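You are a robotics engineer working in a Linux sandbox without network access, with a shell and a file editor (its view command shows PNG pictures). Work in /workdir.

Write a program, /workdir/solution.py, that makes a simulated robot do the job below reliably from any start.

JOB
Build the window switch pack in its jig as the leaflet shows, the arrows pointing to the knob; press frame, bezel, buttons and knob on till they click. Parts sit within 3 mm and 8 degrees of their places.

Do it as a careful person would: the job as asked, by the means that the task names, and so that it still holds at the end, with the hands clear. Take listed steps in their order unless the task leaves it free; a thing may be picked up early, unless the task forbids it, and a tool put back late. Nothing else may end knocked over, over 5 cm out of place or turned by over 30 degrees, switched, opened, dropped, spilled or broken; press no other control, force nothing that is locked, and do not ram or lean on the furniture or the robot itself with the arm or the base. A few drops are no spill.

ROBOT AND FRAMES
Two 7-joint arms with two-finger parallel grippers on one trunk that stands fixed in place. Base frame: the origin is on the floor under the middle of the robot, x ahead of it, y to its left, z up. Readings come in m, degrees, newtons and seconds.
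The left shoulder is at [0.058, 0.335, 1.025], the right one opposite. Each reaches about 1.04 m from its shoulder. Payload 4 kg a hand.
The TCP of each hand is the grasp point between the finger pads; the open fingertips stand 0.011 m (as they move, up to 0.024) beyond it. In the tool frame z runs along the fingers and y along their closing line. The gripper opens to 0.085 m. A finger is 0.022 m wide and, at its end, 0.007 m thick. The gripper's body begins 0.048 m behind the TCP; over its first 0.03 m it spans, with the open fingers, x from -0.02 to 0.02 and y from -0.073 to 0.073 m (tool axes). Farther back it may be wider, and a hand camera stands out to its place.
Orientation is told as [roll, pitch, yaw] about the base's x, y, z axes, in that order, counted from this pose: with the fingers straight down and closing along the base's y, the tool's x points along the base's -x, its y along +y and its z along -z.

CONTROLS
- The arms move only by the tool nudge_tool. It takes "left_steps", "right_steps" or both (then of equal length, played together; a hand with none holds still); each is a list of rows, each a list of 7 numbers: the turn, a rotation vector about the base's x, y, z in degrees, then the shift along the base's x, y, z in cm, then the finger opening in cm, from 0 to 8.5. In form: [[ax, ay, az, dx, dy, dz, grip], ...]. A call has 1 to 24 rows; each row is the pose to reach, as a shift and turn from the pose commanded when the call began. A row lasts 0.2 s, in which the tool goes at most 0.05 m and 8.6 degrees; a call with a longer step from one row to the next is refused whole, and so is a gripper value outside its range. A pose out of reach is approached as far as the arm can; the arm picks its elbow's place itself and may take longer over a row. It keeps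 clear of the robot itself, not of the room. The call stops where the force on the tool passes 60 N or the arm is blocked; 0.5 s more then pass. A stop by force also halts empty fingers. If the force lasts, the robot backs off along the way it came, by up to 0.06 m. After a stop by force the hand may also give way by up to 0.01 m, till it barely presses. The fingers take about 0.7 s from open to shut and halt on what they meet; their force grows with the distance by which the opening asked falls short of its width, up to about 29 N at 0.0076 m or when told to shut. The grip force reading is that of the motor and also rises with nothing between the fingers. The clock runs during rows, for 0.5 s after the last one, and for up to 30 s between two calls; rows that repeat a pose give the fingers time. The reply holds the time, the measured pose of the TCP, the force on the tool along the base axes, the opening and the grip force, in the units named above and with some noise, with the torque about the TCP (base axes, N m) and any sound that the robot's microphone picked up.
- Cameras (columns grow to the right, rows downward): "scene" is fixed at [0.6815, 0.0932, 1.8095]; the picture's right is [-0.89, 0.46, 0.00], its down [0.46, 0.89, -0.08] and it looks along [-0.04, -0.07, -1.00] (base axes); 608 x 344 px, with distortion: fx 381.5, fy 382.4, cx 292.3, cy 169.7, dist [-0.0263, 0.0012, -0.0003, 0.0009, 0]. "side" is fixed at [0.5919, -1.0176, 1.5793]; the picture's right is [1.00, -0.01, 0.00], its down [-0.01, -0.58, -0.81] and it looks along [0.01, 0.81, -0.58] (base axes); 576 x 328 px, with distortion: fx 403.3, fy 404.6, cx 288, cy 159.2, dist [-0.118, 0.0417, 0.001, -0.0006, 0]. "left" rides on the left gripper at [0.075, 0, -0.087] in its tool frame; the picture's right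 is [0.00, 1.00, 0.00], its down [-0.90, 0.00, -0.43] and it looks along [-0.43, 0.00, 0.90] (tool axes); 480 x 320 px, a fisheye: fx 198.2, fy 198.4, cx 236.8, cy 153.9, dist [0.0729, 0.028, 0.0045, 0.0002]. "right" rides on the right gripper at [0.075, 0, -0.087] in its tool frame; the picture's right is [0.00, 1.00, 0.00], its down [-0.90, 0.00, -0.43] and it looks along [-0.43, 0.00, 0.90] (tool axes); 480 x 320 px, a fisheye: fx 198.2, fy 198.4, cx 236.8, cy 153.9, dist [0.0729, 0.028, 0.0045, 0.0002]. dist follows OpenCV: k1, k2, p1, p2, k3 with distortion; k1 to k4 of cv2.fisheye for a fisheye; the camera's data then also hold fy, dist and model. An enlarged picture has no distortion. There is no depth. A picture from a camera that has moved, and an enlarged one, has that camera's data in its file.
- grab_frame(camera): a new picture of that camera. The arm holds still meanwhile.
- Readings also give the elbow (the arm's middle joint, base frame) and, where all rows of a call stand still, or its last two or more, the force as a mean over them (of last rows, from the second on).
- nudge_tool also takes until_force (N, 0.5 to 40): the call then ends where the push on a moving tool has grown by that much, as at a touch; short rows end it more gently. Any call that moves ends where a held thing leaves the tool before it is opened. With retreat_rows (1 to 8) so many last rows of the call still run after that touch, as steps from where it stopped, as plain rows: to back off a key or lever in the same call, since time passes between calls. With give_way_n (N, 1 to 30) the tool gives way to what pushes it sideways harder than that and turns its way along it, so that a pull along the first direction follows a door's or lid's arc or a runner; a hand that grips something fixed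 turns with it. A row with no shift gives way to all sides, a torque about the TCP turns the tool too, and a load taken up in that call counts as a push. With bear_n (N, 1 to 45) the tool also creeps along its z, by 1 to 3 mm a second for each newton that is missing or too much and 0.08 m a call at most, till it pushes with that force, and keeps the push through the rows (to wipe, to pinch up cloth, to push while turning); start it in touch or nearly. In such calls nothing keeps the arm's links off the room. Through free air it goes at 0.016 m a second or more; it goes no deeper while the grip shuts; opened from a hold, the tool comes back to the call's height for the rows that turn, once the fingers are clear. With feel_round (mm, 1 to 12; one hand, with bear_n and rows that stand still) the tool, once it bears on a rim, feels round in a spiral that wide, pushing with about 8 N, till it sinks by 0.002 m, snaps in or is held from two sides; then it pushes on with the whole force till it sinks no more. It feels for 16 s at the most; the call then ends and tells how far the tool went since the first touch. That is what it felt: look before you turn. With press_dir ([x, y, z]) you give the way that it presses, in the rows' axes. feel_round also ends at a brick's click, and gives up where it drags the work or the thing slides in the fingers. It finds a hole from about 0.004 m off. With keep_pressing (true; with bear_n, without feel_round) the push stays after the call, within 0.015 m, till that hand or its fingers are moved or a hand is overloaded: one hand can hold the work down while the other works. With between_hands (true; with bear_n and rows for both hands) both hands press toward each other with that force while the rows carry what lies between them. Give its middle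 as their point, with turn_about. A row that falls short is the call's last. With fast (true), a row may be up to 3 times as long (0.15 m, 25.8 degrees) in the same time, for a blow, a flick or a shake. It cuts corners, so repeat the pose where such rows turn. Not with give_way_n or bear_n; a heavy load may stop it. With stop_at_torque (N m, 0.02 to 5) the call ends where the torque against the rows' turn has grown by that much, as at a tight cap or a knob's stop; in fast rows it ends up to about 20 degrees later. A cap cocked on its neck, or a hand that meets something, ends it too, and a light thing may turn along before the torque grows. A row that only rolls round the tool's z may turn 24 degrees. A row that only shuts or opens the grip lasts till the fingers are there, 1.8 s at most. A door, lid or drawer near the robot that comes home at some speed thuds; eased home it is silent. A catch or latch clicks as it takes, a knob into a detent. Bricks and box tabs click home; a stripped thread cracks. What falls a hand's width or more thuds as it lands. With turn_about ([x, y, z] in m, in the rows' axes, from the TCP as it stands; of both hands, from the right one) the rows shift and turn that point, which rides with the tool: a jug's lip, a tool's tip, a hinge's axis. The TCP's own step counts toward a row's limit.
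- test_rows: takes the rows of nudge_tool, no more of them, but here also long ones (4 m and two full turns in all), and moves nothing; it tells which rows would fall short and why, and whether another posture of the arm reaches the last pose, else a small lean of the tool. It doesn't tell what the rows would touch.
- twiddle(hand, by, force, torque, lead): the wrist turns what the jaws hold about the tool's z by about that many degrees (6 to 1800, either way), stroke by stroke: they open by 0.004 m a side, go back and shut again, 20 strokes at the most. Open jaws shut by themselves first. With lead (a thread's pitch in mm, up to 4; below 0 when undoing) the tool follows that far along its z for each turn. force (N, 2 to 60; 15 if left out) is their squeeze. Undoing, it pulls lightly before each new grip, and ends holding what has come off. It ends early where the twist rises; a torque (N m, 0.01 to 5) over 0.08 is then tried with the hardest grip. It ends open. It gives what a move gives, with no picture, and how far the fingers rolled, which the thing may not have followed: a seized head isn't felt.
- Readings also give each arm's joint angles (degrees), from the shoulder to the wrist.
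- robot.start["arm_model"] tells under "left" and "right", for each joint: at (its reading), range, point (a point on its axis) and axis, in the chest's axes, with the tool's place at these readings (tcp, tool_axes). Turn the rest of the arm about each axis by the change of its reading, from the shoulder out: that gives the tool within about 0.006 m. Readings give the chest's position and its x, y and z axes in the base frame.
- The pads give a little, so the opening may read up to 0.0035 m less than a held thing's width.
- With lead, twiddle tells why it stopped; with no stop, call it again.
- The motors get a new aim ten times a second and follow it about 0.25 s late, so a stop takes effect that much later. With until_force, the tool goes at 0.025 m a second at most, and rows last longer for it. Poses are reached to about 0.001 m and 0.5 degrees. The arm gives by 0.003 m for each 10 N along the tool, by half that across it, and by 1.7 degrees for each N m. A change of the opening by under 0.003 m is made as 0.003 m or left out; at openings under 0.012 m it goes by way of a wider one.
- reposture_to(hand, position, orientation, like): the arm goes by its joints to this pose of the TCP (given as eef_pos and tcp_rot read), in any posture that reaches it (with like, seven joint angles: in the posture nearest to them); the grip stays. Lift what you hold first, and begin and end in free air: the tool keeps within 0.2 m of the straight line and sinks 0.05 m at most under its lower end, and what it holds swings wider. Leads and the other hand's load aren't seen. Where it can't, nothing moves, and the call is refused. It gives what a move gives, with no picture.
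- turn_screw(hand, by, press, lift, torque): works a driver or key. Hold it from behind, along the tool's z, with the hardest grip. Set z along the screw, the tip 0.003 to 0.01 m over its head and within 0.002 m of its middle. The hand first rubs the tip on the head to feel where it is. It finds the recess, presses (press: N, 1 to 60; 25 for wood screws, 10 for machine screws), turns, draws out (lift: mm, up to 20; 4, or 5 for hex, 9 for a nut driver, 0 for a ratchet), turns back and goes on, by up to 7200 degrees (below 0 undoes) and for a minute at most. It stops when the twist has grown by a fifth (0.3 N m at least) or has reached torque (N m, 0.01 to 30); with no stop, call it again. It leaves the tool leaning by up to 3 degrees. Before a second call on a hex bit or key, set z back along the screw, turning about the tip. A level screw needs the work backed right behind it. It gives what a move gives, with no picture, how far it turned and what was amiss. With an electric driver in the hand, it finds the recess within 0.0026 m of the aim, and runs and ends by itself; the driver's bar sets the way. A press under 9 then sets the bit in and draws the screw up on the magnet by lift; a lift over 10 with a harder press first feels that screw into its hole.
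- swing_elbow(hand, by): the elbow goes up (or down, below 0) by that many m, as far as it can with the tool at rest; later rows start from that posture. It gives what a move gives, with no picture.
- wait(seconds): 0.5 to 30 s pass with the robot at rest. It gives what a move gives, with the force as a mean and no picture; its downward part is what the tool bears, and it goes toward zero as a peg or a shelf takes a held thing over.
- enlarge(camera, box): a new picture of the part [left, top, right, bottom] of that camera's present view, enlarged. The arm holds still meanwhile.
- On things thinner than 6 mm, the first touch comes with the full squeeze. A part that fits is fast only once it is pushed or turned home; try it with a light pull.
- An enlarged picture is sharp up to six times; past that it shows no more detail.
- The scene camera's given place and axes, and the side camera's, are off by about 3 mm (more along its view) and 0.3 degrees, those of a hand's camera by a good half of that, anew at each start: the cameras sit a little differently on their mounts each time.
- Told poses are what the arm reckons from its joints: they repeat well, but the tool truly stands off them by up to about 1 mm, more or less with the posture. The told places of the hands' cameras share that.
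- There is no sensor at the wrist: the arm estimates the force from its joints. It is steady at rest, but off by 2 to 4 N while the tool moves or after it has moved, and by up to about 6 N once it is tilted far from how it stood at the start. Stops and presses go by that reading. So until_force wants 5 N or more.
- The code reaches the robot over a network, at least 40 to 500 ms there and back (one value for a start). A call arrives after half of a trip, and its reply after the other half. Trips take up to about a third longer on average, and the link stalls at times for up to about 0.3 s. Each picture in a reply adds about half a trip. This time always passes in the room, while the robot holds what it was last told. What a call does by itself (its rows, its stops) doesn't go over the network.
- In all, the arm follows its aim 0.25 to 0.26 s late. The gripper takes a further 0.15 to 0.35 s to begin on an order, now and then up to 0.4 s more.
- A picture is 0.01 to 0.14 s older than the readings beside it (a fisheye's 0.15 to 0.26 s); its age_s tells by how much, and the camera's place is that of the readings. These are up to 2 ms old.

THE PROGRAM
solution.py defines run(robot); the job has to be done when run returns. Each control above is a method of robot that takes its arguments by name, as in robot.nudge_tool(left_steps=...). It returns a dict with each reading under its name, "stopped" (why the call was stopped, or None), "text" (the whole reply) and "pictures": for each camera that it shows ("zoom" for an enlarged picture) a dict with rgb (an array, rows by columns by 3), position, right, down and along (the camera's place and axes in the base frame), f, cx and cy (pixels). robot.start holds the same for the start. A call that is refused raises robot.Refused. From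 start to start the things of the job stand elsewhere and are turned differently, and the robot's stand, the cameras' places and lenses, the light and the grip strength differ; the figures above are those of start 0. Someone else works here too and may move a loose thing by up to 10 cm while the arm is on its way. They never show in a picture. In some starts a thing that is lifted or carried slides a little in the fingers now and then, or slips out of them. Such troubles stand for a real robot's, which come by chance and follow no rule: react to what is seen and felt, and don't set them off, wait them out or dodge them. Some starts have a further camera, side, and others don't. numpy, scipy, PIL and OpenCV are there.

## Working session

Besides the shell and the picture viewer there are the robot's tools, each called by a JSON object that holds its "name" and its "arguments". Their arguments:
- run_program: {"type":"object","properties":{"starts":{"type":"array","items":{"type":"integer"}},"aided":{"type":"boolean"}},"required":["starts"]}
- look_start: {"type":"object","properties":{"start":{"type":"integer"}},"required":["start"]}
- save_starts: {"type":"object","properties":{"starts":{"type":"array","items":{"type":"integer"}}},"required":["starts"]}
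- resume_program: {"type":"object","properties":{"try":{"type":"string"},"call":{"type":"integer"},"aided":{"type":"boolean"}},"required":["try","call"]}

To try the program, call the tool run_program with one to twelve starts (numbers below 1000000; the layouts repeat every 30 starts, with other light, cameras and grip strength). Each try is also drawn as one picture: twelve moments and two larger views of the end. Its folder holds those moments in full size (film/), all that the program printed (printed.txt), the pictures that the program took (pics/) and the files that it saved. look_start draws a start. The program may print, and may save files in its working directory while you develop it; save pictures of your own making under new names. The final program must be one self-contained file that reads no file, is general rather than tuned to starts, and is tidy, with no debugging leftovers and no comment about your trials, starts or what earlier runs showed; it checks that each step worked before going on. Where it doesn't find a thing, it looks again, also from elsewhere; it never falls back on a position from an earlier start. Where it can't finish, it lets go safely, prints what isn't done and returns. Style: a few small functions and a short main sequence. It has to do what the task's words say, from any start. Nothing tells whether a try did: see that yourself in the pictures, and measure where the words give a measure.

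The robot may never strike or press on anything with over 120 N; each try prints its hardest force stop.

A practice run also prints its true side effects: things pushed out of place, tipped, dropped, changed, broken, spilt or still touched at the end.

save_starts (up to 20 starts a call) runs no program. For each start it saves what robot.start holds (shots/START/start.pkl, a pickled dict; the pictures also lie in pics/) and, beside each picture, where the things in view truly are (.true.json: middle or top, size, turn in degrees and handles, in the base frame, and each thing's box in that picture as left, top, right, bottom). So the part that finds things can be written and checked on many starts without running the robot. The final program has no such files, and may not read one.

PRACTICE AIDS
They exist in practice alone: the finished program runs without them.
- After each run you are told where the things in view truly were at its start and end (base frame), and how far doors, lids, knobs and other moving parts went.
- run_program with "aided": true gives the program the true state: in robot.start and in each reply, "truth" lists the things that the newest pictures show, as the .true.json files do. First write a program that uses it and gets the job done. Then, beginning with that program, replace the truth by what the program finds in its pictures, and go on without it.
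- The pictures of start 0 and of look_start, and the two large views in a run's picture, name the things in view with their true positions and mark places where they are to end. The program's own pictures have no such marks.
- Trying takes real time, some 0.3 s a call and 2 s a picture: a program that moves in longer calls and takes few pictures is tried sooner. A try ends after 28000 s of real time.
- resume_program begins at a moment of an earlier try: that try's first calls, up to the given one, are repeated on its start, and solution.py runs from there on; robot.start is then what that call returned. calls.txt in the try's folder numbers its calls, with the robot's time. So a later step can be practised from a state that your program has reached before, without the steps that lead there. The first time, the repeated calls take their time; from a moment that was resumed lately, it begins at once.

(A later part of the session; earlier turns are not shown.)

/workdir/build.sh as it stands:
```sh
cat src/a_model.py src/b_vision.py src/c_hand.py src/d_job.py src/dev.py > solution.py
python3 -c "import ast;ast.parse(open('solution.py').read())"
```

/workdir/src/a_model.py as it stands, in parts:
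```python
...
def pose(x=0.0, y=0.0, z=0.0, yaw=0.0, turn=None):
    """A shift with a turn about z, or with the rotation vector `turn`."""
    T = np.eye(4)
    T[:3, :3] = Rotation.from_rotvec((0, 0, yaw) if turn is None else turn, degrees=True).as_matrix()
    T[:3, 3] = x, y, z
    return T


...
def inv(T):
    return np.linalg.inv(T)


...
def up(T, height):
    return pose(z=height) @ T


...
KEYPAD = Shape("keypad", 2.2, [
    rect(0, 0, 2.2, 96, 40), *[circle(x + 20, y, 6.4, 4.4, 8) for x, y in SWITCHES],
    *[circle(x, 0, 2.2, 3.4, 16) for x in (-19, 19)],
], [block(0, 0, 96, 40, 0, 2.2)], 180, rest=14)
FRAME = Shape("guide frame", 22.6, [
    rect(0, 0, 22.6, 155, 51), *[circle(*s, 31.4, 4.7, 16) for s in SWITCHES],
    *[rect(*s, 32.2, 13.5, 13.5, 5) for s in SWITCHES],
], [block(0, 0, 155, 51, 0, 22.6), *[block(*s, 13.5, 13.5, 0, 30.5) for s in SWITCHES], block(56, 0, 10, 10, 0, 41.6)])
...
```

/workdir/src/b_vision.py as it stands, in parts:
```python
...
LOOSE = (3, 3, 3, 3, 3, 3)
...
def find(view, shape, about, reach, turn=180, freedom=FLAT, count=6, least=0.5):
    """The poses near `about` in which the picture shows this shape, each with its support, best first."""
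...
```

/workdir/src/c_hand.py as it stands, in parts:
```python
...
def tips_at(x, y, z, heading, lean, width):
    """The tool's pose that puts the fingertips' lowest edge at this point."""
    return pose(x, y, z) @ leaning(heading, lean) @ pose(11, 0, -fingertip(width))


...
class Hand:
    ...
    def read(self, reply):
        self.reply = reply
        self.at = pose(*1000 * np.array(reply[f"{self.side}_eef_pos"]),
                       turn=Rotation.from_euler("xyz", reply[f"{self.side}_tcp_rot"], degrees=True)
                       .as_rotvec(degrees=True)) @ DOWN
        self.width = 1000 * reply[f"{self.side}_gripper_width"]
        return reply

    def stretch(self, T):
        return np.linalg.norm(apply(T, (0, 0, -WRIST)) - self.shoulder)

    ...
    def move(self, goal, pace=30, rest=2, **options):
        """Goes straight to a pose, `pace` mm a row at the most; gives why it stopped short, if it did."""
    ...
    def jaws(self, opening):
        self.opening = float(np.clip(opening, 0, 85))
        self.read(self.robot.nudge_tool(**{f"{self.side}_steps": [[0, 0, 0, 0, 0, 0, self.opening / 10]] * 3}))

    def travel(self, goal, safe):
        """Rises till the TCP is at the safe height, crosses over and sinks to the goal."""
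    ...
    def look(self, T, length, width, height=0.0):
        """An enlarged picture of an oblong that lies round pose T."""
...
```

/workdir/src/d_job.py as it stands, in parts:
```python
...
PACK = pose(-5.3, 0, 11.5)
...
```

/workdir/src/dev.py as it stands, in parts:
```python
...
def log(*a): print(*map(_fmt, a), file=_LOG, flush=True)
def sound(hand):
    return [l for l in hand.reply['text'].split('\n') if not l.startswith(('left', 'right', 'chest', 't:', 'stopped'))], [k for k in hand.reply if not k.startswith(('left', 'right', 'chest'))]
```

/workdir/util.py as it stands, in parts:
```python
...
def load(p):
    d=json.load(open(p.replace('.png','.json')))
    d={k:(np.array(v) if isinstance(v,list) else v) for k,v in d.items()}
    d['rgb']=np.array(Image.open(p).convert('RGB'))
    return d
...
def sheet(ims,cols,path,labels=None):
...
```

```bash
cd /workdir && cat src/c_hand.py src/d_job.py src/dev.py && cat util.py
```

```text
# ---------------------------------------------------------------- the hands

DOWN = np.diag([-1.0, 1, -1, 1])        # the tool at orientation [0, 0, 0]
WRIST = 309.5                           # from the TCP back to the wrist
ARM_REACH = 712                         # from shoulder to wrist, short of a stretched elbow


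class Trouble(Exception):
    """A step did not go as planned."""


def leaning(heading, lean):
    """The tool pointing down and `lean` toward `heading`, with its camera on the upper side."""
    return pose(yaw=heading - 180) @ pose(turn=(0, lean, 0)) @ DOWN


def fingertip(width):
    """How far the fingertips stand beyond the TCP at this opening."""
    return np.interp(width, (0, 22, 45, 60, 85), (24.3, 24.2, 22.0, 19.0, 11.0))


def tips_at(x, y, z, heading, lean, width):
    """The tool's pose that puts the fingertips' lowest edge at this point."""
    return pose(x, y, z) @ leaning(heading, lean) @ pose(11, 0, -fingertip(width))


def gripper_blocks(width):
    """Pads, links and body of the gripper, in the tool's frame."""
    tip, half = fingertip(width), width / 2
    blocks = [block(0, 0, 76, 80, -130, -56)]
    for side in (-1, 1):
        blocks += [block(0, side * (half + 3.5), 22, 7, tip - 20, tip),
                   block(0, side * (half + 6), 22, 12, tip - 38, tip - 20),
                   block(0, side * (0.35 * half + 35), 40, 70 - 0.7 * half, -75, tip - 40)]
    return blocks


class Hand:
    def __init__(self, robot, side):
        self.robot, self.side, self.sign = robot, side, 1 if side == "left" else -1
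        self.shoulder = 1000 * (np.array(robot.start["chest position"]) + robot.start["arm_model"][side]["point"][1])
        self.read(robot.start)
        self.opening = min(85.0, self.width)
        self.fisheye = robot.start["pictures"][side]
        self.camera = inv(self.at) @ View(self.fisheye).camera
        self.mount = np.eye(4)          # where the camera truly sits, from where it is told to
        self.jig = None                 # the jig's pose as this arm reckons it
        self.parked = False

    def read(self, reply):
        self.reply = reply
        self.at = pose(*1000 * np.array(reply[f"{self.side}_eef_pos"]),
                       turn=Rotation.from_euler("xyz", reply[f"{self.side}_tcp_rot"], degrees=True)
                       .as_rotvec(degrees=True)) @ DOWN
        self.width = 1000 * reply[f"{self.side}_gripper_width"]
        return reply

    def stretch(self, T):
        return np.linalg.norm(apply(T, (0, 0, -WRIST)) - self.shoulder)

    def reaches(self, *poses, limit=ARM_REACH):
        return all(330 < self.stretch(T) < limit and abs(yaw_of(T)) < 135 for T in poses)

    def move(self, goal, pace=30, rest=2, **options):
        """Goes straight to a pose, `pace` mm a row at the most; gives why it stopped short, if it did."""
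        while True:
            shift, turn = goal[:3, 3] - self.at[:3, 3], turn_of(goal @ inv(self.at))
            count = int(max(np.linalg.norm(shift) / pace, np.linalg.norm(turn) / 6)) + 1
            rows = [[*turn * k / count, *shift * k / count / 10, self.opening / 10] for k in range(1, count + 1)]
            rows = np.array(rows + rows[-1:] * rest)[:24].tolist()
            self.read(self.robot.nudge_tool(**{f"{self.side}_steps": rows}, **options))
            left = np.linalg.norm(goal[:3, 3] - self.at[:3, 3])
            if self.reply["stopped"] or count <= 24 or left > np.linalg.norm(shift) - 5:
                return self.reply["stopped"]

    def off(self, goal):
        return np.linalg.norm(goal[:3, 3] - self.at[:3, 3]), np.linalg.norm(turn_of(goal @ inv(self.at)))

    def settle(self, goal, within=0.3):
        """Goes to a pose and works off the joints' play."""
        for _ in range(5):
            shift, turn = self.off(goal)
            if shift < within and turn < 0.2:
                break
            if self.move(goal, 15, 1):
                raise Trouble("the hand was stopped")

    def jaws(self, opening):
        self.opening = float(np.clip(opening, 0, 85))
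        self.read(self.robot.nudge_tool(**{f"{self.side}_steps": [[0, 0, 0, 0, 0, 0, self.opening / 10]] * 3}))

    def travel(self, goal, safe):
        """Rises till the TCP is at the safe height, crosses over and sinks to the goal."""
        self.parked = False
        if apart(goal, self.at) > 20 or self.off(goal)[1] > 10:
            legs = [up(T, safe - T[2, 3]) for T in (self.at, goal) if T[2, 3] < safe - 5]
        else:
            legs = []
        for leg in legs + [goal]:
            if self.move(leg, rest=2 * (leg is goal)):
                raise Trouble("the hand was stopped on its way")

    def park_pose(self):
        return pose(450, 450 * self.sign, BENCH_Z + 260) @ leaning(0, 25)

    def unwind(self):
        """Takes up the parking pose in a posture that leaves the wrist free to turn both ways."""
        goal = self.park_pose()
        angles = Rotation.from_matrix((goal @ DOWN)[:3, :3]).as_euler("xyz", degrees=True)
        self.read(self.robot.reposture_to(hand=self.side, position=(goal[:3, 3] / 1000).tolist(),
                                          orientation=angles.tolist(), like=[0, 30, 0, 110, 0, 20, 0]))
        self.parked = True

    def look(self, T, length, width, height=0.0):
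        """An enlarged picture of an oblong that lies round pose T."""
        camera = self.at @ self.camera
        now = dict(self.fisheye, position=camera[:3, 3] / 1000, right=camera[:3, 0], down=camera[:3, 1],
                   along=camera[:3, 2])
        pixels = lens(now, apply(T, rect(0, 0, height, length, width, max(length, width) / 6)[:, :3]))
        size = np.array(self.fisheye["rgb"].shape[1::-1])
        low = np.clip(pixels.min(0), (0.1, 0) * size, 0.85 * size)
        high = np.clip(pixels.max(0), low + 20, (0.9, 1) * size)
        reply = self.robot.enlarge(camera=self.side, box=[int(n) for n in (*low, *high)])
        return View(reply["pictures"]["zoom"], self.mount, [(self.at, b) for b in gripper_blocks(self.width)])

    def aim(self, point, heading, lean, distance):
        """The pose from which the camera faces a point from this distance."""
        T = leaning(heading, lean)
        return pose(*(point - apply(T @ self.camera, (0, 0, distance)))) @ T


# ---------------------------------------------------------------- the job

PACK = pose(-5.3, 0, 11.5)
GRIPS = {   # x, y of the patch; low; heading; width; spare
    SHELL: (-1, 0, 6, 90, 9.6, 10),
    BOARD: (3, 0, -4, 0, 43, 10),
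    KEYPAD: (0, 0, -4, 0, 40, 10),
    FRAME: (0, 0, 8, 180, 51, 10),
    BEZEL: (0, 0, 2, 180, 56, 10),
    PUSHER: (0, 0, 17.5, 90, 9, 8),
    GREEN: (0, 0, 11, 90, 21.5, 7), RED: (0, 0, 11, 90, 21.5, 7), ARROW: (0, 0, 11, 90, 21.5, 7),
    KNOB: (0, 0, 7, 90, 21.5, 8),
}


def overview(robot):
    picture = robot.grab_frame(camera="scene")["pictures"]["scene"]
    x0, x1, y0, y1 = WORK_AREA
    pixels = lens(picture, np.stack(np.meshgrid(range(x0, x1, 10), range(y0, y1, 10), [BENCH_Z]), -1))
    whole = np.array(picture["rgb"].shape[1::-1])
    size, low = whole / 4, pixels.min(0)
    corners = [np.clip(low - 4 + k * (size - 8), 0, whole - size) for k in np.unique((pixels - low) // (size - 8), axis=0)]
    return stitch([robot.enlarge(camera="scene", box=[int(n) for n in (*c, *(c + size))])["pictures"]["zoom"]
                   for c in corners])


def calibrate(hand, jig):
    views = []
    for heading, lean in ((0, 25), (-75, 30), (-35, 50), (0, 10), (35, 45)):
        for more in (0, 5, 10, 15, 20):
            goal = hand.aim(apply(jig, (0, 0, 16)), heading * hand.sign, lean + more, 230)
            if hand.reaches(goal):
                break
        hand.travel(goal, 840)
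        view = hand.look(jig, 250, 110, 16)
        views.append((view, find(view, JIG, jig, 25, 6, (3, 3, 3, .1, .1, 3), 2)[0][0]))
        log('cal', heading, lean + more, views[-1][1])
        jig = views[0][1]

    def arrange(n):
        for view, _ in views:
            view.camera = view.told @ pose(*n[:3], turn=n[3:6])
        return [(view, JIG, jig @ pose(*n[6:10])) for view, _ in views]
    n = adjust(arrange, (2, 2, 2, .25, .25, .25, 4, 4, 4, 1), (12, 8, 5, 3, 2, 1.5))
    hand.mount, hand.jig = pose(*n[:3], turn=n[3:6]), jig @ pose(*n[6:10])
    log('mount', n, hand.jig, [support(*i) for i in arrange(n)])
    for v, s, T in arrange(n): log('   ', inv(T) @ fit(v, s, T, (3, 3, 3, .01, .01, 3))[0])


def held_pose(hand, shape, lean, where, G, seat):
    pass


def run(robot):
    L, R = Hand(robot, "left"), Hand(robot, "right")
    L.unwind(); R.unwind()
    view = View(overview(robot))
    about = pose(720, 45, BENCH_Z, -90)
    jig = find(view, JIG, about, (385, 240), freedom=(3, 3, 3, .02, .02, 5))[0][0]
    for h in (R, L):
        calibrate(h, jig)
        if h is R: h.travel(h.park_pose(), 850)
    view.camera = L.jig @ inv(jig) @ view.camera
    z0 = L.jig[2, 3]
    things = {s: [T for T, _ in find(view, s, pose(720, 45, z0 + s.rest, -90), (385, 240), count=6 + 4 * n)[:n]]
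              for s, n in ((SHELL, 1), (BOARD, 1), (KEYPAD, 1), (FRAME, 1), (BEZEL, 1), (RACK, 1), (GREEN, 1), (RED, 1), (ARROW, 4), (KNOB, 1))}
    things[PUSHER] = [things[RACK][0] @ pose(30 * k - 75, 0, 3) for k in range(6)]

    def pick(hand, shape, T, grip, lean):
        x, y, low, heading, width, spare = grip
        back = 3 if shape is PUSHER else 4.5
        G = tips_at(x - back * np.cos(np.radians(heading)), y - back * np.sin(np.radians(heading)), low, heading, lean, width)
        if not shape.repeat: T = pose(*T[:3, 3], -90)
        T = pose(*T[:2, 3], hand.jig[2, 3] + shape.rest, yaw_of(T))
        hand.opening = width + spare
        hand.travel(up(T @ G, 35 if shape.small else 70), 850)
        v = hand.look(T, 2 * shape.size + 30, 60 if shape.small else 90, shape.top)
        f = find(v, shape, T, 12, 180 if shape.small else 8)
        log(shape.name, 'found', [(inv(T) @ a, b) for a, b in f])
        T = f[0][0]
        if shape.repeat == 180 and yaw_of(T) > 0: T = T @ pose(yaw=180)
        hand.settle(up(T @ G, shape.top - low + 8))
        log('down', hand.move(T @ G, 4, 1, until_force=7), hand.off(T @ G), hand.stretch(T @ G))
        hand.jaws(width - 8 if width > 12 else 0)
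        hold = inv(hand.at) @ T
        log('grip', hand.width, hand.reply[hand.side + '_grasp_force'], hand.reply[hand.side + '_ft_force'])
        hand.move(up(hand.at, 25), 8, 0)
        return hold

    def put(hand, shape, hold, seat, clear, width, spare, force=8):
        hand.travel(up(seat, clear + 15) @ inv(hold), 850)
        T = hand.at @ hold
        v = hand.look(T, 2 * shape.size + 30, 60 if shape.small else 80, shape.top)
        f = find(v, shape, T, 6, 4, (3, 3, .5, .3, .3, 3) if shape.small else LOOSE, least=.2)
        log('in hand', [(inv(T) @ a, b) for a, b in f], hand.width, hand.stretch(hand.at))
        hold = inv(hand.at) @ f[0][0]
        hand.settle(up(seat, clear + 2) @ inv(hold))
        log('hover', inv(seat) @ hand.at @ hold)
        why = hand.move(up(seat, -6) @ inv(hold), 2, 1, until_force=force)
        log('put', inv(seat) @ hand.at @ hold, hand.reply[hand.side + '_ft_force'], why and why[:70], sound(hand))
        return hold

    def release(hand, shape, T, opening):
        hand.jaws(opening)
        hand.move(up(hand.at, 35 if shape.small else 70), 10)
        v = hand.look(T, 2 * shape.size + 40, 60 if shape.small else 100, shape.top)
        f = find(v, shape, T, 6, 4, (3, 3, 3, .1, .1, 3) if shape.small else LOOSE, least=.2)
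        log('rests', [(inv(hand.jig @ PACK) @ a, b) for a, b in f])
        return f[0][0]

    for hand, shape, seat, clear, lean in ((L, SHELL, pose(), 6, 30), (L, BOARD, pose(1, 0, 16), 12, 25), (L, KEYPAD, pose(-20, 0, 18), 12, 25),
                                           (R, FRAME, pose(0, 0, 10), 20, 32)):
        if hand is R: L.travel(L.park_pose(), 850)
        grip = GRIPS[shape]
        hold = pick(hand, shape, things[shape][0], grip, lean)
        hold = put(hand, shape, hold, hand.jig @ PACK @ seat, clear, *grip[4:])
        if shape is FRAME:
            for force in (8, 8, 8, 8):
                why = hand.move(up(hand.at, -10), 1, 1, until_force=force)
                log('press', inv(hand.jig @ PACK) @ hand.at @ hold, hand.reply[hand.side + '_ft_force'], why and why[:70], sound(hand))
        release(hand, shape, hand.at @ hold if shape is FRAME else hand.jig @ PACK @ seat, grip[4] + grip[5])
    robot.enlarge(camera='side', box=[290, 140, 370, 200])

_LOG = open('log.txt', 'w')
def _fmt(a):
    if isinstance(a, np.ndarray) and a.shape == (4, 4):
        return '<%.2f %.2f %.2f|%.1f %.1f %.1f>' % (*a[:3, 3], *turn_of(a))
    if isinstance(a, (list, tuple, np.ndarray)): return '[' + ' '.join(map(_fmt, a)) + ']'
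    if isinstance(a, (float, np.floating)): return '%.2f' % a
    if isinstance(a, Shape): return a.name
    return str(a)
def log(*a): print(*map(_fmt, a), file=_LOG, flush=True)
def sound(hand):
    return [l for l in hand.reply['text'].split('\n') if not l.startswith(('left', 'right', 'chest', 't:', 'stopped'))], [k for k in hand.reply if not k.startswith(('left', 'right', 'chest'))]
import json, glob, numpy as np, cv2
from PIL import Image
def load(p):
    d=json.load(open(p.replace('.png','.json')))
    d={k:(np.array(v) if isinstance(v,list) else v) for k,v in d.items()}
    d['rgb']=np.array(Image.open(p).convert('RGB'))
    return d
def project(c,P):
    P=np.asarray(P,float)
    q=(P-c['position'])@np.array([c['right'],c['down'],c['along']]).T
    x=q[...,0]/q[...,2]; y=q[...,1]/q[...,2]
    m=c.get('model')
    if m=='fisheye':
        r=np.hypot(q[...,0],q[...,1]); th=np.arctan2(r,q[...,2]); k=c['dist']
        td=th*(1+k[0]*th**2+k[1]*th**4+k[2]*th**6+k[3]*th**8)
        x=q[...,0]/np.maximum(r,1e-12)*td; y=q[...,1]/np.maximum(r,1e-12)*td
    elif m=='radial':
        k1,k2,p1,p2,k3=c['dist']; r2=x*x+y*y; s=1+k1*r2+k2*r2**2+k3*r2**3
        x,y=x*s+2*p1*x*y+p2*(r2+2*x*x), y*s+p1*(r2+2*y*y)+2*p2*x*y
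    return np.stack([c['f']*x+c['cx'], c.get('fy',c['f'])*y+c['cy']],-1)
def ray(c,uv):
    uv=np.asarray(uv,float)
    x=(uv[...,0]-c['cx'])/c['f']; y=(uv[...,1]-c['cy'])/c.get('fy',c['f'])
    d=x[...,None]*c['right']+y[...,None]*c['down']+c['along']
    return d/np.linalg.norm(d,axis=-1,keepdims=True)
def onplane(c,uv,z):
    d=ray(c,uv); t=(z-c['position'][2])/d[...,2]
    return c['position']+t[...,None]*d
def tri(cs,uvs):
    A=np.zeros((3,3));b=np.zeros(3)
    for c,uv in zip(cs,uvs):
        d=ray(c,np.array(uv,float)); M=np.eye(3)-np.outer(d,d); A+=M; b+=M@c['position']
    return np.linalg.solve(A,b)
def mosaic(cs,P):
    out=np.zeros(P.shape[:2]+(3,),np.uint8); best=np.zeros(P.shape[:2])
    for c in cs:
        uv=project(c,P).astype(np.float32); h,w=c['rgb'].shape[:2]
        m=np.minimum(np.minimum(uv[...,0],w-1-uv[...,0]),np.minimum(uv[...,1],h-1-uv[...,1]))
        im=cv2.remap(c['rgb'],uv[...,0],uv[...,1],cv2.INTER_CUBIC)
        k=m>best; out[k]=im[k]; best[k]=m[k]
    return out
def sheet(ims,cols,path,labels=None):
    h=max(i.shape[0] for i in ims); w=max(i.shape[1] for i in ims)
    rows=(len(ims)+cols-1)//cols
    W=np.zeros((rows*h,cols*w,3),np.uint8)
    for k,m in enumerate(ims):
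        if m.ndim==2: m=np.dstack([m]*3)
        m=np.ascontiguousarray(m)
        if labels: m=m.copy(); cv2.putText(m,str(labels[k]),(3,14),0,0.5,(255,255,0),1)
        W[(k//cols)*h:(k//cols)*h+m.shape[0],(k%cols)*w:(k%cols)*w+m.shape[1]]=m
    Image.fromarray(W).save(path)
def ortho(c,x,y,yaw,z,hx,hy,res=0.2,grid=10,gamma=1.0):
    u,v=np.meshgrid(np.arange(-hx,hx,res),np.arange(hy,-hy,-res)); a=np.radians(yaw)
    P=np.stack([x+(u*np.cos(a)-v*np.sin(a))/1e3,y+(u*np.sin(a)+v*np.cos(a))/1e3,0*u+z],-1)
    uv=project(c,P).astype(np.float32)
    im=cv2.remap(c['rgb'],uv[...,0],uv[...,1],cv2.INTER_CUBIC)
    im=(255*(im/255.)**gamma).astype(np.uint8)
    if grid:
        o=im.copy()
        for g in range(-int(hx//grid)*grid,int(hx)+1,grid):
            cv2.line(o,(int((g+hx)/res),0),(int((g+hx)/res),9999),(255,0,255),1); cv2.putText(im,str(g),(int((g+hx)/res)+2,12),0,.4,(255,255,0)); cv2.putText(o,str(g),(int((g+hx)/res)+2,12),0,.4,(255,255,0))
        for g in range(-int(hy//grid)*grid,int(hy)+1,grid):
            cv2.line(o,(0,int((hy-g)/res)),(9999,int((hy-g)/res)),(255,0,255),1)
        im=cv2.addWeighted(im,.7,o,.3,0)
    return im
```

View /workdir/start0/pics/000_scene.png

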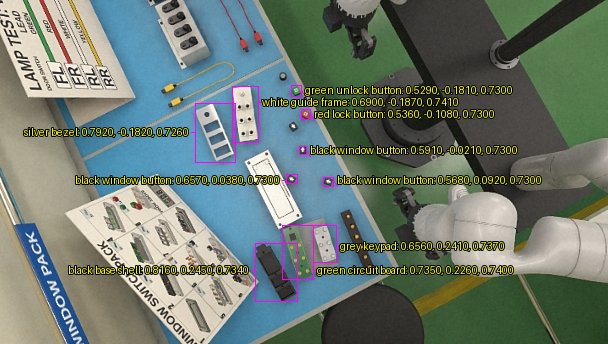

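```bash
cd /workdir && cat runs/010_start0/log.txt; cat runs/010_start0/calls.txt | cut -c1-150 | tail -45; ls runs/010_start0 runs/010_start0/pics | head -80; ls my | head -80
```

```text
cal 0 25 <715.78 39.34 720.77|-0.0 -0.0 -90.0>
cal -75 30 <714.50 40.66 721.08|-0.0 -0.0 -90.0>
cal -35 50 <714.38 39.93 721.55|-0.0 -0.0 -90.0>
cal 0 15 <716.05 39.71 720.67|-0.1 0.0 -90.0>
cal 35 45 <715.31 38.84 721.69|-0.0 0.0 -90.0>
mount [0.73 -0.30 1.69 -0.37 -0.06 -0.07 0.17 -1.20 -1.54 0.07] <714.59 39.16 719.23|-0.0 -0.0 -89.9> [0.92 0.95 0.90 0.91 0.92]
    <0.26 -0.03 -0.12|-0.0 -0.0 0.0>
    <-0.10 0.09 0.01|-0.0 -0.0 0.0>
    <-0.08 -0.21 0.05|0.0 -0.0 0.1>
    <-0.12 -0.02 0.04|-0.0 0.0 0.0>
    <0.26 0.04 0.23|-0.0 0.0 -0.1>
cal 0 25 <713.21 37.47 721.83|-0.1 0.0 -90.0>
cal -75 30 <712.08 41.95 721.51|-0.0 0.1 -90.0>
cal -35 50 <711.59 39.21 720.85|0.1 0.0 -90.0>
cal 0 10 <713.81 37.28 722.98|-0.1 0.1 -90.0>
cal 35 45 <714.37 36.66 721.23|-0.0 0.0 -90.0>
mount [-1.87 -0.64 2.11 0.31 -0.15 -0.34 -2.66 1.78 -1.79 0.36] <714.99 40.12 720.03|-0.1 0.0 -89.7> [0.93 0.91 0.83 0.92 0.91]
    <0.06 0.07 -0.34|-0.0 -0.0 -0.0>
    <-0.29 0.01 -0.39|-0.0 -0.0 0.1>
    <0.43 0.06 -0.13|0.0 0.0 0.0>
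    <0.16 0.08 0.34|-0.0 0.0 -0.0>
    <-0.19 -0.02 -0.08|0.0 0.0 -0.0>
shell found [[<0.94 0.96 0.02|-0.0 -0.0 -0.1> 0.90]]
down None [0.70 0.40] 603.32
grip 9.90 29.00 [0.10 -0.80 1.20]
in hand [[<0.77 0.18 0.08|-1.1 -0.0 0.2> 0.90]] 9.90 573.38
hover <-0.03 -0.03 7.90|-0.2 0.1 -0.2>
put <1.08 0.24 -0.85|0.1 0.1 0.0> [-1.00 -1.10 6.50] None [[] [stopped text t pictures]]
rests [[<0.42 -0.49 -2.18|-0.3 0.0 0.0> 0.81]]
circuit board found [[<-0.75 0.80 -0.01|-0.0 -0.0 0.0> 0.99]]
down None [1.04 0.49] 699.58
grip 43.20 27.80 [-3.10 1.30 0.80]
in hand [[<0.22 0.32 -0.32|0.7 -0.1 -0.0> 0.95]] 43.20 677.79
hover <-0.21 -0.13 13.69|0.1 -0.2 0.1>
put <-0.08 0.55 2.19|0.0 0.0 0.1> [-2.70 0.70 -1.10] stopped in row 10 (left hand): the force on the tool changed by as muc [[] [stopped text t stopped in row 10 (left hand) pictures]]
rests [[<0.88 0.19 14.66|-0.1 -0.3 -0.2> 0.94]]
keypad found [[<-1.33 0.16 -0.03|-0.0 -0.0 -0.0> 0.99]]
down None [0.85 0.49] 622.09
grip 32.10 3.40 [-0.40 2.10 0.60]
in hand [[<0.79 -0.52 0.56|1.4 0.9 0.6> 0.50]] 31.50 673.94
hover <-0.41 0.16 14.06|0.1 -0.1 0.0>
put <0.25 -0.04 3.45|0.1 0.0 0.0> [-1.80 1.20 -0.20] stopped in row 11 (left hand): the force on the tool changed by as muc [[] [stopped text t stopped in row 11 (left hand) pictures]]
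rests [[<-20.05 0.77 16.28|-0.1 -0.2 0.1> 0.98]]
guide frame found [[<0.32 -1.70 0.05|0.0 0.0 -0.3> 0.87]]
down None [0.99 0.24] 576.34
grip 50.70 28.70 [-0.40 -1.00 3.80]
in hand [[<-0.15 -0.31 1.33|0.2 -0.2 -0.1> 0.95]] 50.70 691.66
hover <-0.19 -0.32 22.21|-0.2 0.1 -0.0>
put <-0.29 0.71 0.69|0.2 -0.1 0.0> [-2.90 -1.20 8.00] None [[] [stopped text t pictures]]
press <-0.40 0.71 10.81|0.2 0.1 0.0> [-1.30 -1.30 2.50] stopped in row 8 (right hand): the force on the tool changed by as muc [[] [stopped text t stopped in row 8 (right hand) pictures]]
press <-0.10 0.61 10.81|0.2 0.1 0.0> [-1.50 -1.00 1.80] stopped in row 9 (right hand): the force on the tool changed by as muc [[] [stopped text t stopped in row 9 (right hand) pictures]]
press <-0.10 0.61 10.81|0.2 0.1 0.0> [-1.40 -0.70 1.30] stopped in row 9 (right hand): the force on the tool changed by as muc [[] [stopped text t stopped in row 9 (right hand) pictures]]
press <-0.20 0.61 10.81|0.2 0.1 0.0> [-2.00 -0.50 0.80] stopped in row 9 (right hand): the force on the tool changed by as muc [[] [stopped text t stopped in row 9 (right hand) pictures]]
rests [[<0.27 0.57 10.76|0.1 -0.3 0.1> 0.88]]
100 168.8 s nudge_tool
101 170.0 s nudge_tool
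102 172.1 s nudge_tool
103 173.5 s nudge_tool
104 173.5 s enlarge
105 174.6 s nudge_tool
106 175.5 s nudge_tool
107 176.5 s nudge_tool
108 177.4 s nudge_tool
109 178.4 s nudge_tool
110 181.2 s nudge_tool
111 182.8 s nudge_tool
112 185.3 s nudge_tool
113 185.4 s enlarge
114 186.2 s nudge_tool
115 190.6 s nudge_tool
116 193.8 s nudge_tool
117 194.9 s nudge_tool
118 195.0 s enlarge
119 196.7 s nudge_tool
120 197.6 s nudge_tool
121 198.6 s nudge_tool
122 199.5 s nudge_tool
123 200.5 s nudge_tool
124 202.5 s nudge_tool
125 204.7 s nudge_tool
126 206.1 s nudge_tool
127 207.2 s nudge_tool
128 210.1 s nudge_tool
129 211.5 s nudge_tool
130 211.6 s enlarge
131 212.7 s nudge_tool
132 214.4 s nudge_tool
133 215.4 s nudge_tool
134 216.4 s nudge_tool
135 217.3 s nudge_tool
136 221.1 s nudge_tool
137 223.2 s nudge_tool
138 225.6 s nudge_tool
139 228.0 s nudge_tool
140 230.4 s nudge_tool
141 232.0 s nudge_tool
142 234.5 s nudge_tool
143 234.6 s enlarge
144 234.7 s enlarge
runs/010_start0:
calls.txt
film
film.png
log.txt
pics
printed.txt
solution.py

runs/010_start0/pics:
000_left.json
000_left.png
000_right.json
000_right.png
000_scene.json
000_scene.png
000_side.json
000_side.png
005_scene.json
005_scene.png
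006_zoom.json
006_zoom.png
007_zoom.json
007_zoom.png
008_zoom.json
008_zoom.png
009_zoom.json
009_zoom.png
010_zoom.json
010_zoom.png
011_zoom.json
011_zoom.png
012_zoom.json
012_zoom.png
013_zoom.json
013_zoom.png
014_zoom.json
014_zoom.png
017_zoom.json
017_zoom.png
019_zoom.json
019_zoom.png
023_zoom.json
023_zoom.png
027_zoom.json
027_zoom.png
029_zoom.json
029_zoom.png
034_zoom.json
034_zoom.png
037_zoom.json
037_zoom.png
040_zoom.json
040_zoom.png
044_zoom.json
044_zoom.png
046_zoom.json
046_zoom.png
051_zoom.json
051_zoom.png
066_zoom.json
066_zoom.png
077_zoom.json
077_zoom.png
082_zoom.json
082_zoom.png
096_zoom.json
096_zoom.png
106_zoom.json
106_zoom.png
111_zoom.json
111_zoom.png
124_zoom.json
124_zoom.png
135_zoom.json
135_zoom.png
140_zoom.json
140_zoom.png
154_zoom.json
154_zoom.png
a.png
b.png
c.png
leaf.png
s0.png
s1.png
s2.png
```

View /workdir/my/leaf.png

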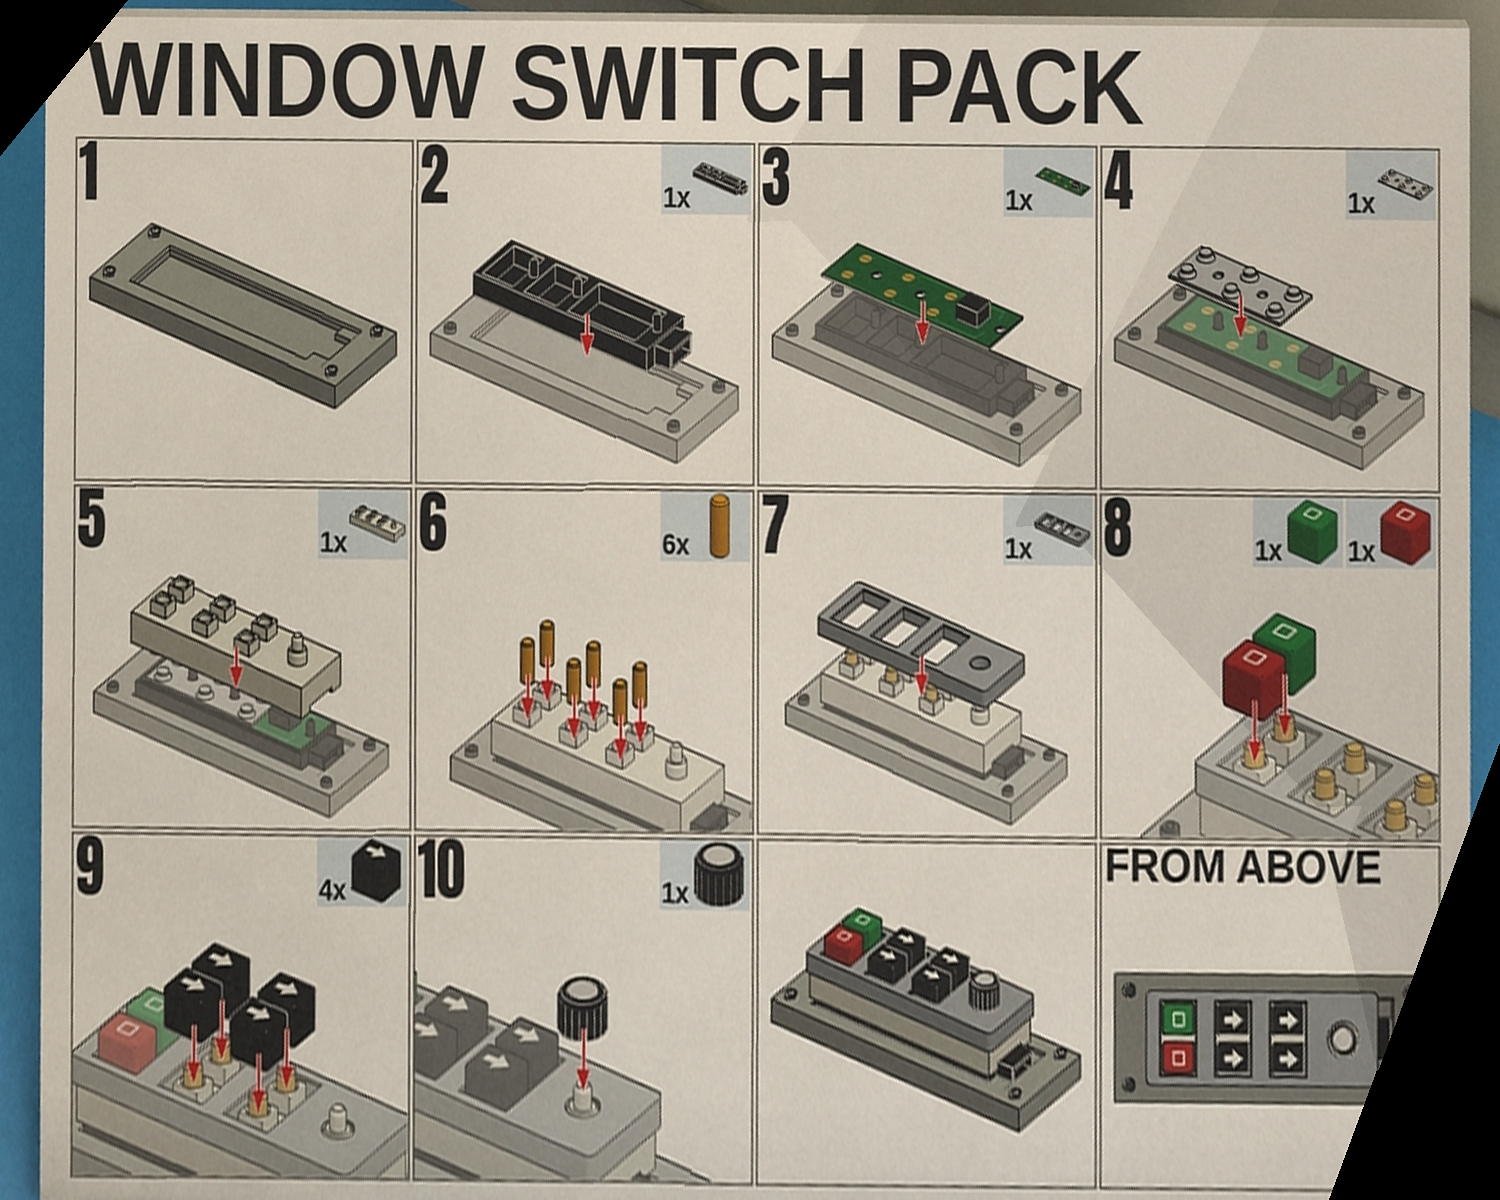

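```bash
cd /workdir && python3 -c "
from util import *
ims=[load('runs/010_start0/pics/%s_zoom.png'%n)['rgb'] for n in ('106','124','135','140','154')]
sheet(ims,3,'my/d.png')
"; cat runs/010_start0/calls.txt | head -20; cat shots/0/pics/000_scene.true.json | head -60
```

```text
1 6.1 s reposture_to
2 12.1 s reposture_to
3 12.2 s grab_frame
4 12.3 s enlarge
5 12.4 s enlarge
6 12.4 s enlarge
7 12.5 s enlarge
8 12.6 s enlarge
9 12.7 s enlarge
10 12.8 s enlarge
11 12.9 s enlarge
12 13.0 s enlarge
13 23.7 s nudge_tool
14 23.8 s enlarge
15 27.4 s nudge_tool
16 27.5 s enlarge
17 30.5 s nudge_tool
18 32.4 s nudge_tool
19 32.5 s enlarge
20 33.3 s nudge_tool
{"time_s": 0.0, "things": [{"name": "black base shell", "centre": [0.816, 0.245, 0.734], "size": [0.164, 0.046, 0.028], "yaw": -87.0, "tilt": 0, "foot_top_z": [0.72, 0.748], "box": [255, 243, 297, 301]}, {"name": "green circuit board", "centre": [0.735, 0.226, 0.74], "size": [0.144, 0.043, 0.013], "yaw": -100.0, "tilt": 0, "foot_top_z": [0.734, 0.747], "box": [282, 225, 313, 279]}, {"name": "grey keypad", "centre": [0.656, 0.241, 0.737], "size": [0.096, 0.04, 0.006], "yaw": -100.0, "tilt": 0, "foot_top_z": [0.734, 0.74], "box": [313, 225, 336, 262]}, {"name": "yellow pusher", "centre": [0.577, 0.352, 0.736], "size": [0.009, 0.009, 0.027], "yaw": -95.0, "tilt": 0, "foot_top_z": [0.723, 0.75]}, {"name": "yellow pusher", "centre": [0.574, 0.322, 0.736], "size": [0.009, 0.009, 0.027], "yaw": -95.0, "tilt": 0, "foot_top_z": [0.723, 0.75]}, {"name": "yellow pusher", "centre": [0.572, 0.292, 0.736], "size": [0.009, 0.009, 0.027], "yaw": -95.0, "tilt": 0, "foot_top_z": [0.723, 0.75]}, {"name": "yellow pusher", "centre": [0.569, 0.262, 0.736], "size": [0.009, 0.009, 0.027], "yaw": -95.0, "tilt": 0, "foot_top_z": [0.723, 0.75]}, {"name":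 "yellow pusher", "centre": [0.567, 0.232, 0.736], "size": [0.009, 0.009, 0.027], "yaw": -95.0, "tilt": 0, "foot_top_z": [0.723, 0.75]}, {"name": "yellow pusher", "centre": [0.565, 0.202, 0.736], "size": [0.009, 0.009, 0.027], "yaw": -95.0, "tilt": 0, "foot_top_z": [0.723, 0.75]}, {"name": "white guide frame", "centre": [0.69, -0.187, 0.741], "size": [0.155, 0.051, 0.042], "yaw": -109.0, "tilt": 0, "foot_top_z": [0.72, 0.762], "box": [232, 86, 258, 142]}, {"name": "silver bezel", "centre": [0.792, -0.182, 0.726], "size": [0.16, 0.056, 0.013], "yaw": -94.0, "tilt": 0, "foot_top_z": [0.72, 0.733], "box": [195, 103, 235, 162]}, {"name": "red lock button", "centre": [0.536, -0.108, 0.73], "size": [0.022, 0.019, 0.021], "yaw": -55.0, "tilt": 0, "foot_top_z": [0.72, 0.741], "box": [301, 109, 310, 119]}, {"name": "green unlock button", "centre": [0.529, -0.181, 0.73], "size": [0.022, 0.019, 0.021], "yaw": -93.0, "tilt": 0, "foot_top_z": [0.72, 0.741], "box": [291, 85, 301, 96]}, {"name": "black window button", "centre": [0.657, 0.038, 0.73], "size": [0.022, 0.019, 0.021], "yaw": -57.0, "tilt": 0, "foot_top_z": [0.72, 0.741], "box": [286, 174, 297, 183]}, {"name": "black window button", "centre": [0.568, 0.092, 0.73], "size": [0.022, 0.019, 0.021], "yaw": -48.0, "tilt": 0, "foot_top_z": [0.72, 0.741], "box": [323, 177, 333, 186]}, {"name": "black window button", "centre": [0.591, -0.021, 0.73], "size": [0.022, 0.019, 0.021], "yaw": -115.0, "tilt": 0, "foot_top_z": [0.72, 0.741], "box": [299, 146, 306, 154]}]}
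```

View /workdir/my/d.png

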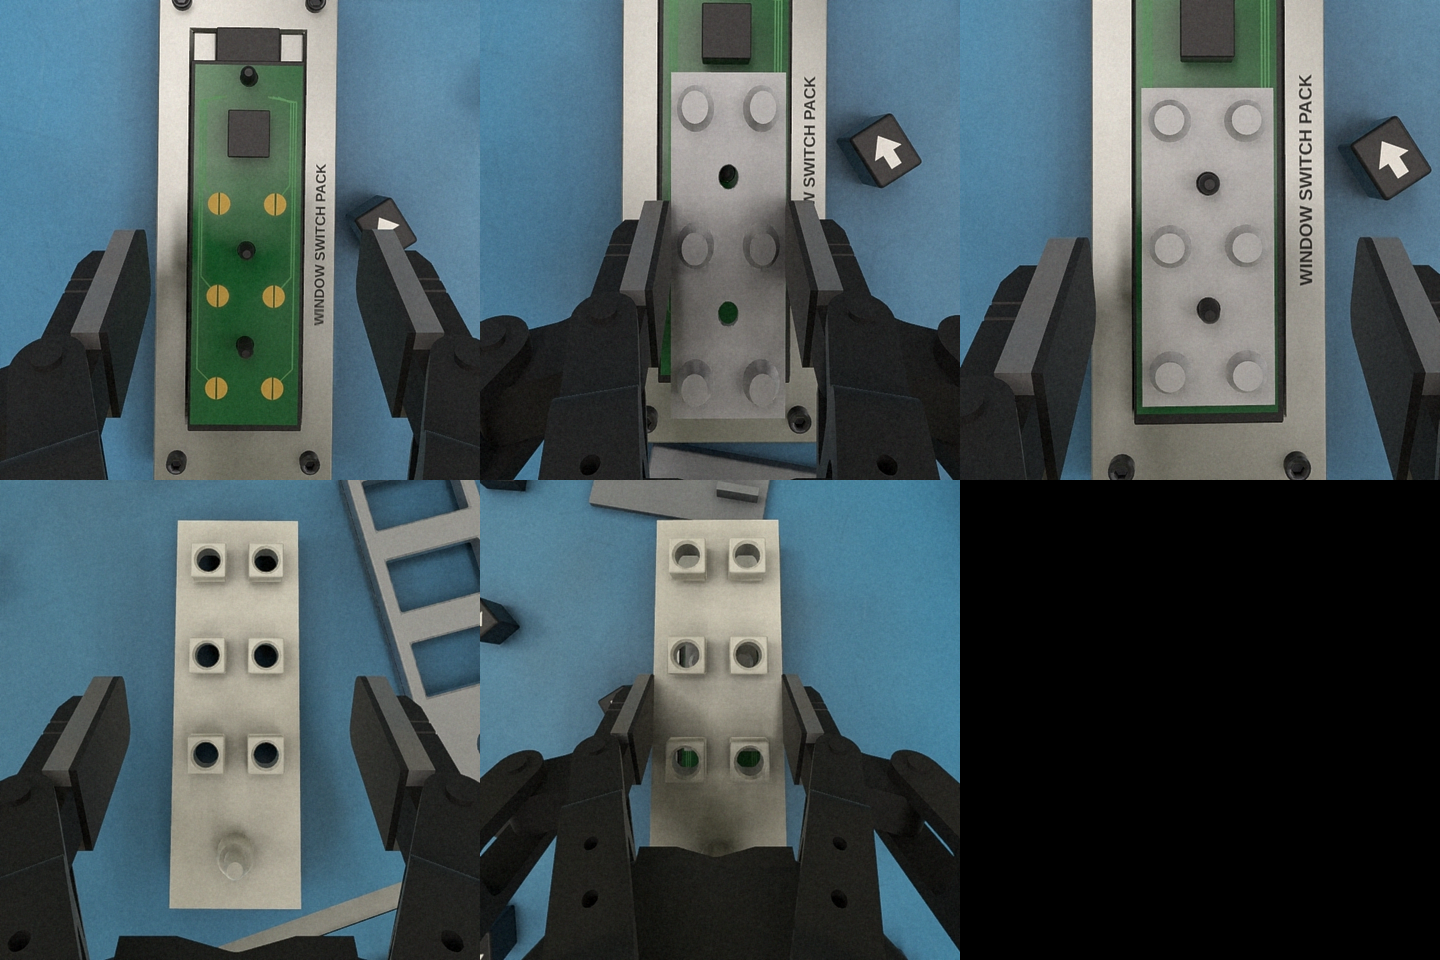

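```bash
cd /workdir && python3 - <<'E'
s=open('src/d_job.py').read()
s=s.replace("PACK = pose(-5.3, 0, 11.5)","PACK = pose(-5.0, 0, 10)")
s=s.replace("hand.jaws(width - 8 if width > 12 else 0)","hand.jaws(width - (4 if shape is KEYPAD else 8) if width > 12 else 0)")
s=s.replace("for force in (8, 8, 8, 8):","for force in (12, 18, 24, 30):")
s=s.replace("up(hand.at, -10), 1, 1, until_force=force","up(hand.at, -14), 1, 1, until_force=force")
s=s.replace("why and why[:70], sound(hand))\n        release","hand.reply['text'])\n        release")
s=s.replace("    robot.enlarge(camera='side', box=[290, 140, 370, 200])","""    R.jaws(0)
    P = R.jig @ PACK
    for force in (10, 20, 30, 38):
        G = P @ tips_at(-1, 0, 34, 180, 15, 0)
        R.travel(up(G, 25), 850)
        why = R.move(up(G, -20), 2, 1, until_force=force)
        log('top', force, inv(G) @ R.at, R.stretch(R.at), R.reply['text'])
    R.jaws(60)
    R.travel(P @ tips_at(0, 0, 90, 180, 30, 60), 850)
    v = R.look(P, 200, 100, 30)
    log('rests', [(inv(P) @ a, b) for a, b in find(v, FRAME, up(P, 10), 6, 4, LOOSE)])
    robot.enlarge(camera='side', box=[290, 140, 370, 200])""")
open('src/d_job.py','w').write(s)
E
sh build.sh
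```

```text
(no output)
```

{"name": "run_program", "arguments": {"starts": [0]}}

```text
start 0: the program ran to its end; ended at 271 s after 160 calls; force stops 0; side effects: none; picture: runs/011_start0/film.png
truly, at the start (base frame, m): black base shell middle [0.816, 0.245, 0.734], turned -87.0 degrees; green circuit board middle [0.735, 0.226, 0.74], turned -100.0 degrees; grey keypad middle [0.656, 0.241, 0.737], turned -100.0 degrees; yellow pusher middle [0.577, 0.352, 0.736], turned -95.0 degrees; yellow pusher middle [0.574, 0.322, 0.736], turned -95.0 degrees; yellow pusher middle [0.572, 0.292, 0.736], turned -95.0 degrees; yellow pusher middle [0.569, 0.262, 0.736], turned -95.0 degrees; yellow pusher middle [0.567, 0.232, 0.736], turned -95.0 degrees; yellow pusher middle [0.565, 0.202, 0.736], turned -95.0 degrees; white guide frame middle [0.69, -0.187, 0.741], turned -109.0 degrees; silver bezel middle [0.792, -0.182, 0.726], turned -94.0 degrees; red lock button middle [0.536, -0.108, 0.73], turned -55.0 degrees; green unlock button middle [0.529, -0.181, 0.73], turned -93.0 degrees; black window button middle [0.657, 0.038, 0.73], turned -57.0 degrees; black window button middle [0.568, 0.092, 0.73], turned -48.0 degrees; black window button middle [0.591, -0.021, 0.73], turned -115.0 degrees
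truly, at the end (base frame, m): black base shell middle [0.715, 0.038, 0.744], turned -90.0 degrees; green circuit board middle [0.714, 0.044, 0.752], turned -90.0 degrees; grey keypad middle [0.714, 0.065, 0.751], turned -90.0 degrees; yellow pusher middle [0.577, 0.352, 0.736], turned -95.0 degrees; yellow pusher middle [0.574, 0.322, 0.736], turned -95.0 degrees; yellow pusher middle [0.572, 0.292, 0.736], turned -95.0 degrees; yellow pusher middle [0.569, 0.262, 0.736], turned -95.0 degrees; yellow pusher middle [0.567, 0.232, 0.736], turned -95.0 degrees; yellow pusher middle [0.565, 0.202, 0.736], turned -95.0 degrees; white guide frame middle [0.715, 0.045, 0.761], turned -90.0 degrees; silver bezel middle [0.792, -0.182, 0.726], turned -94.0 degrees; red lock button middle [0.536, -0.108, 0.73], turned -55.0 degrees; green unlock button middle [0.529, -0.181, 0.73], turned -93.0 degrees; black window button middle [0.657, 0.038, 0.73], turned -57.0 degrees; black window button middle [0.568, 0.092, 0.73], turned -48.0 degrees; black window button middle [0.591, -0.021, 0.73], turned -115.0 degrees
```

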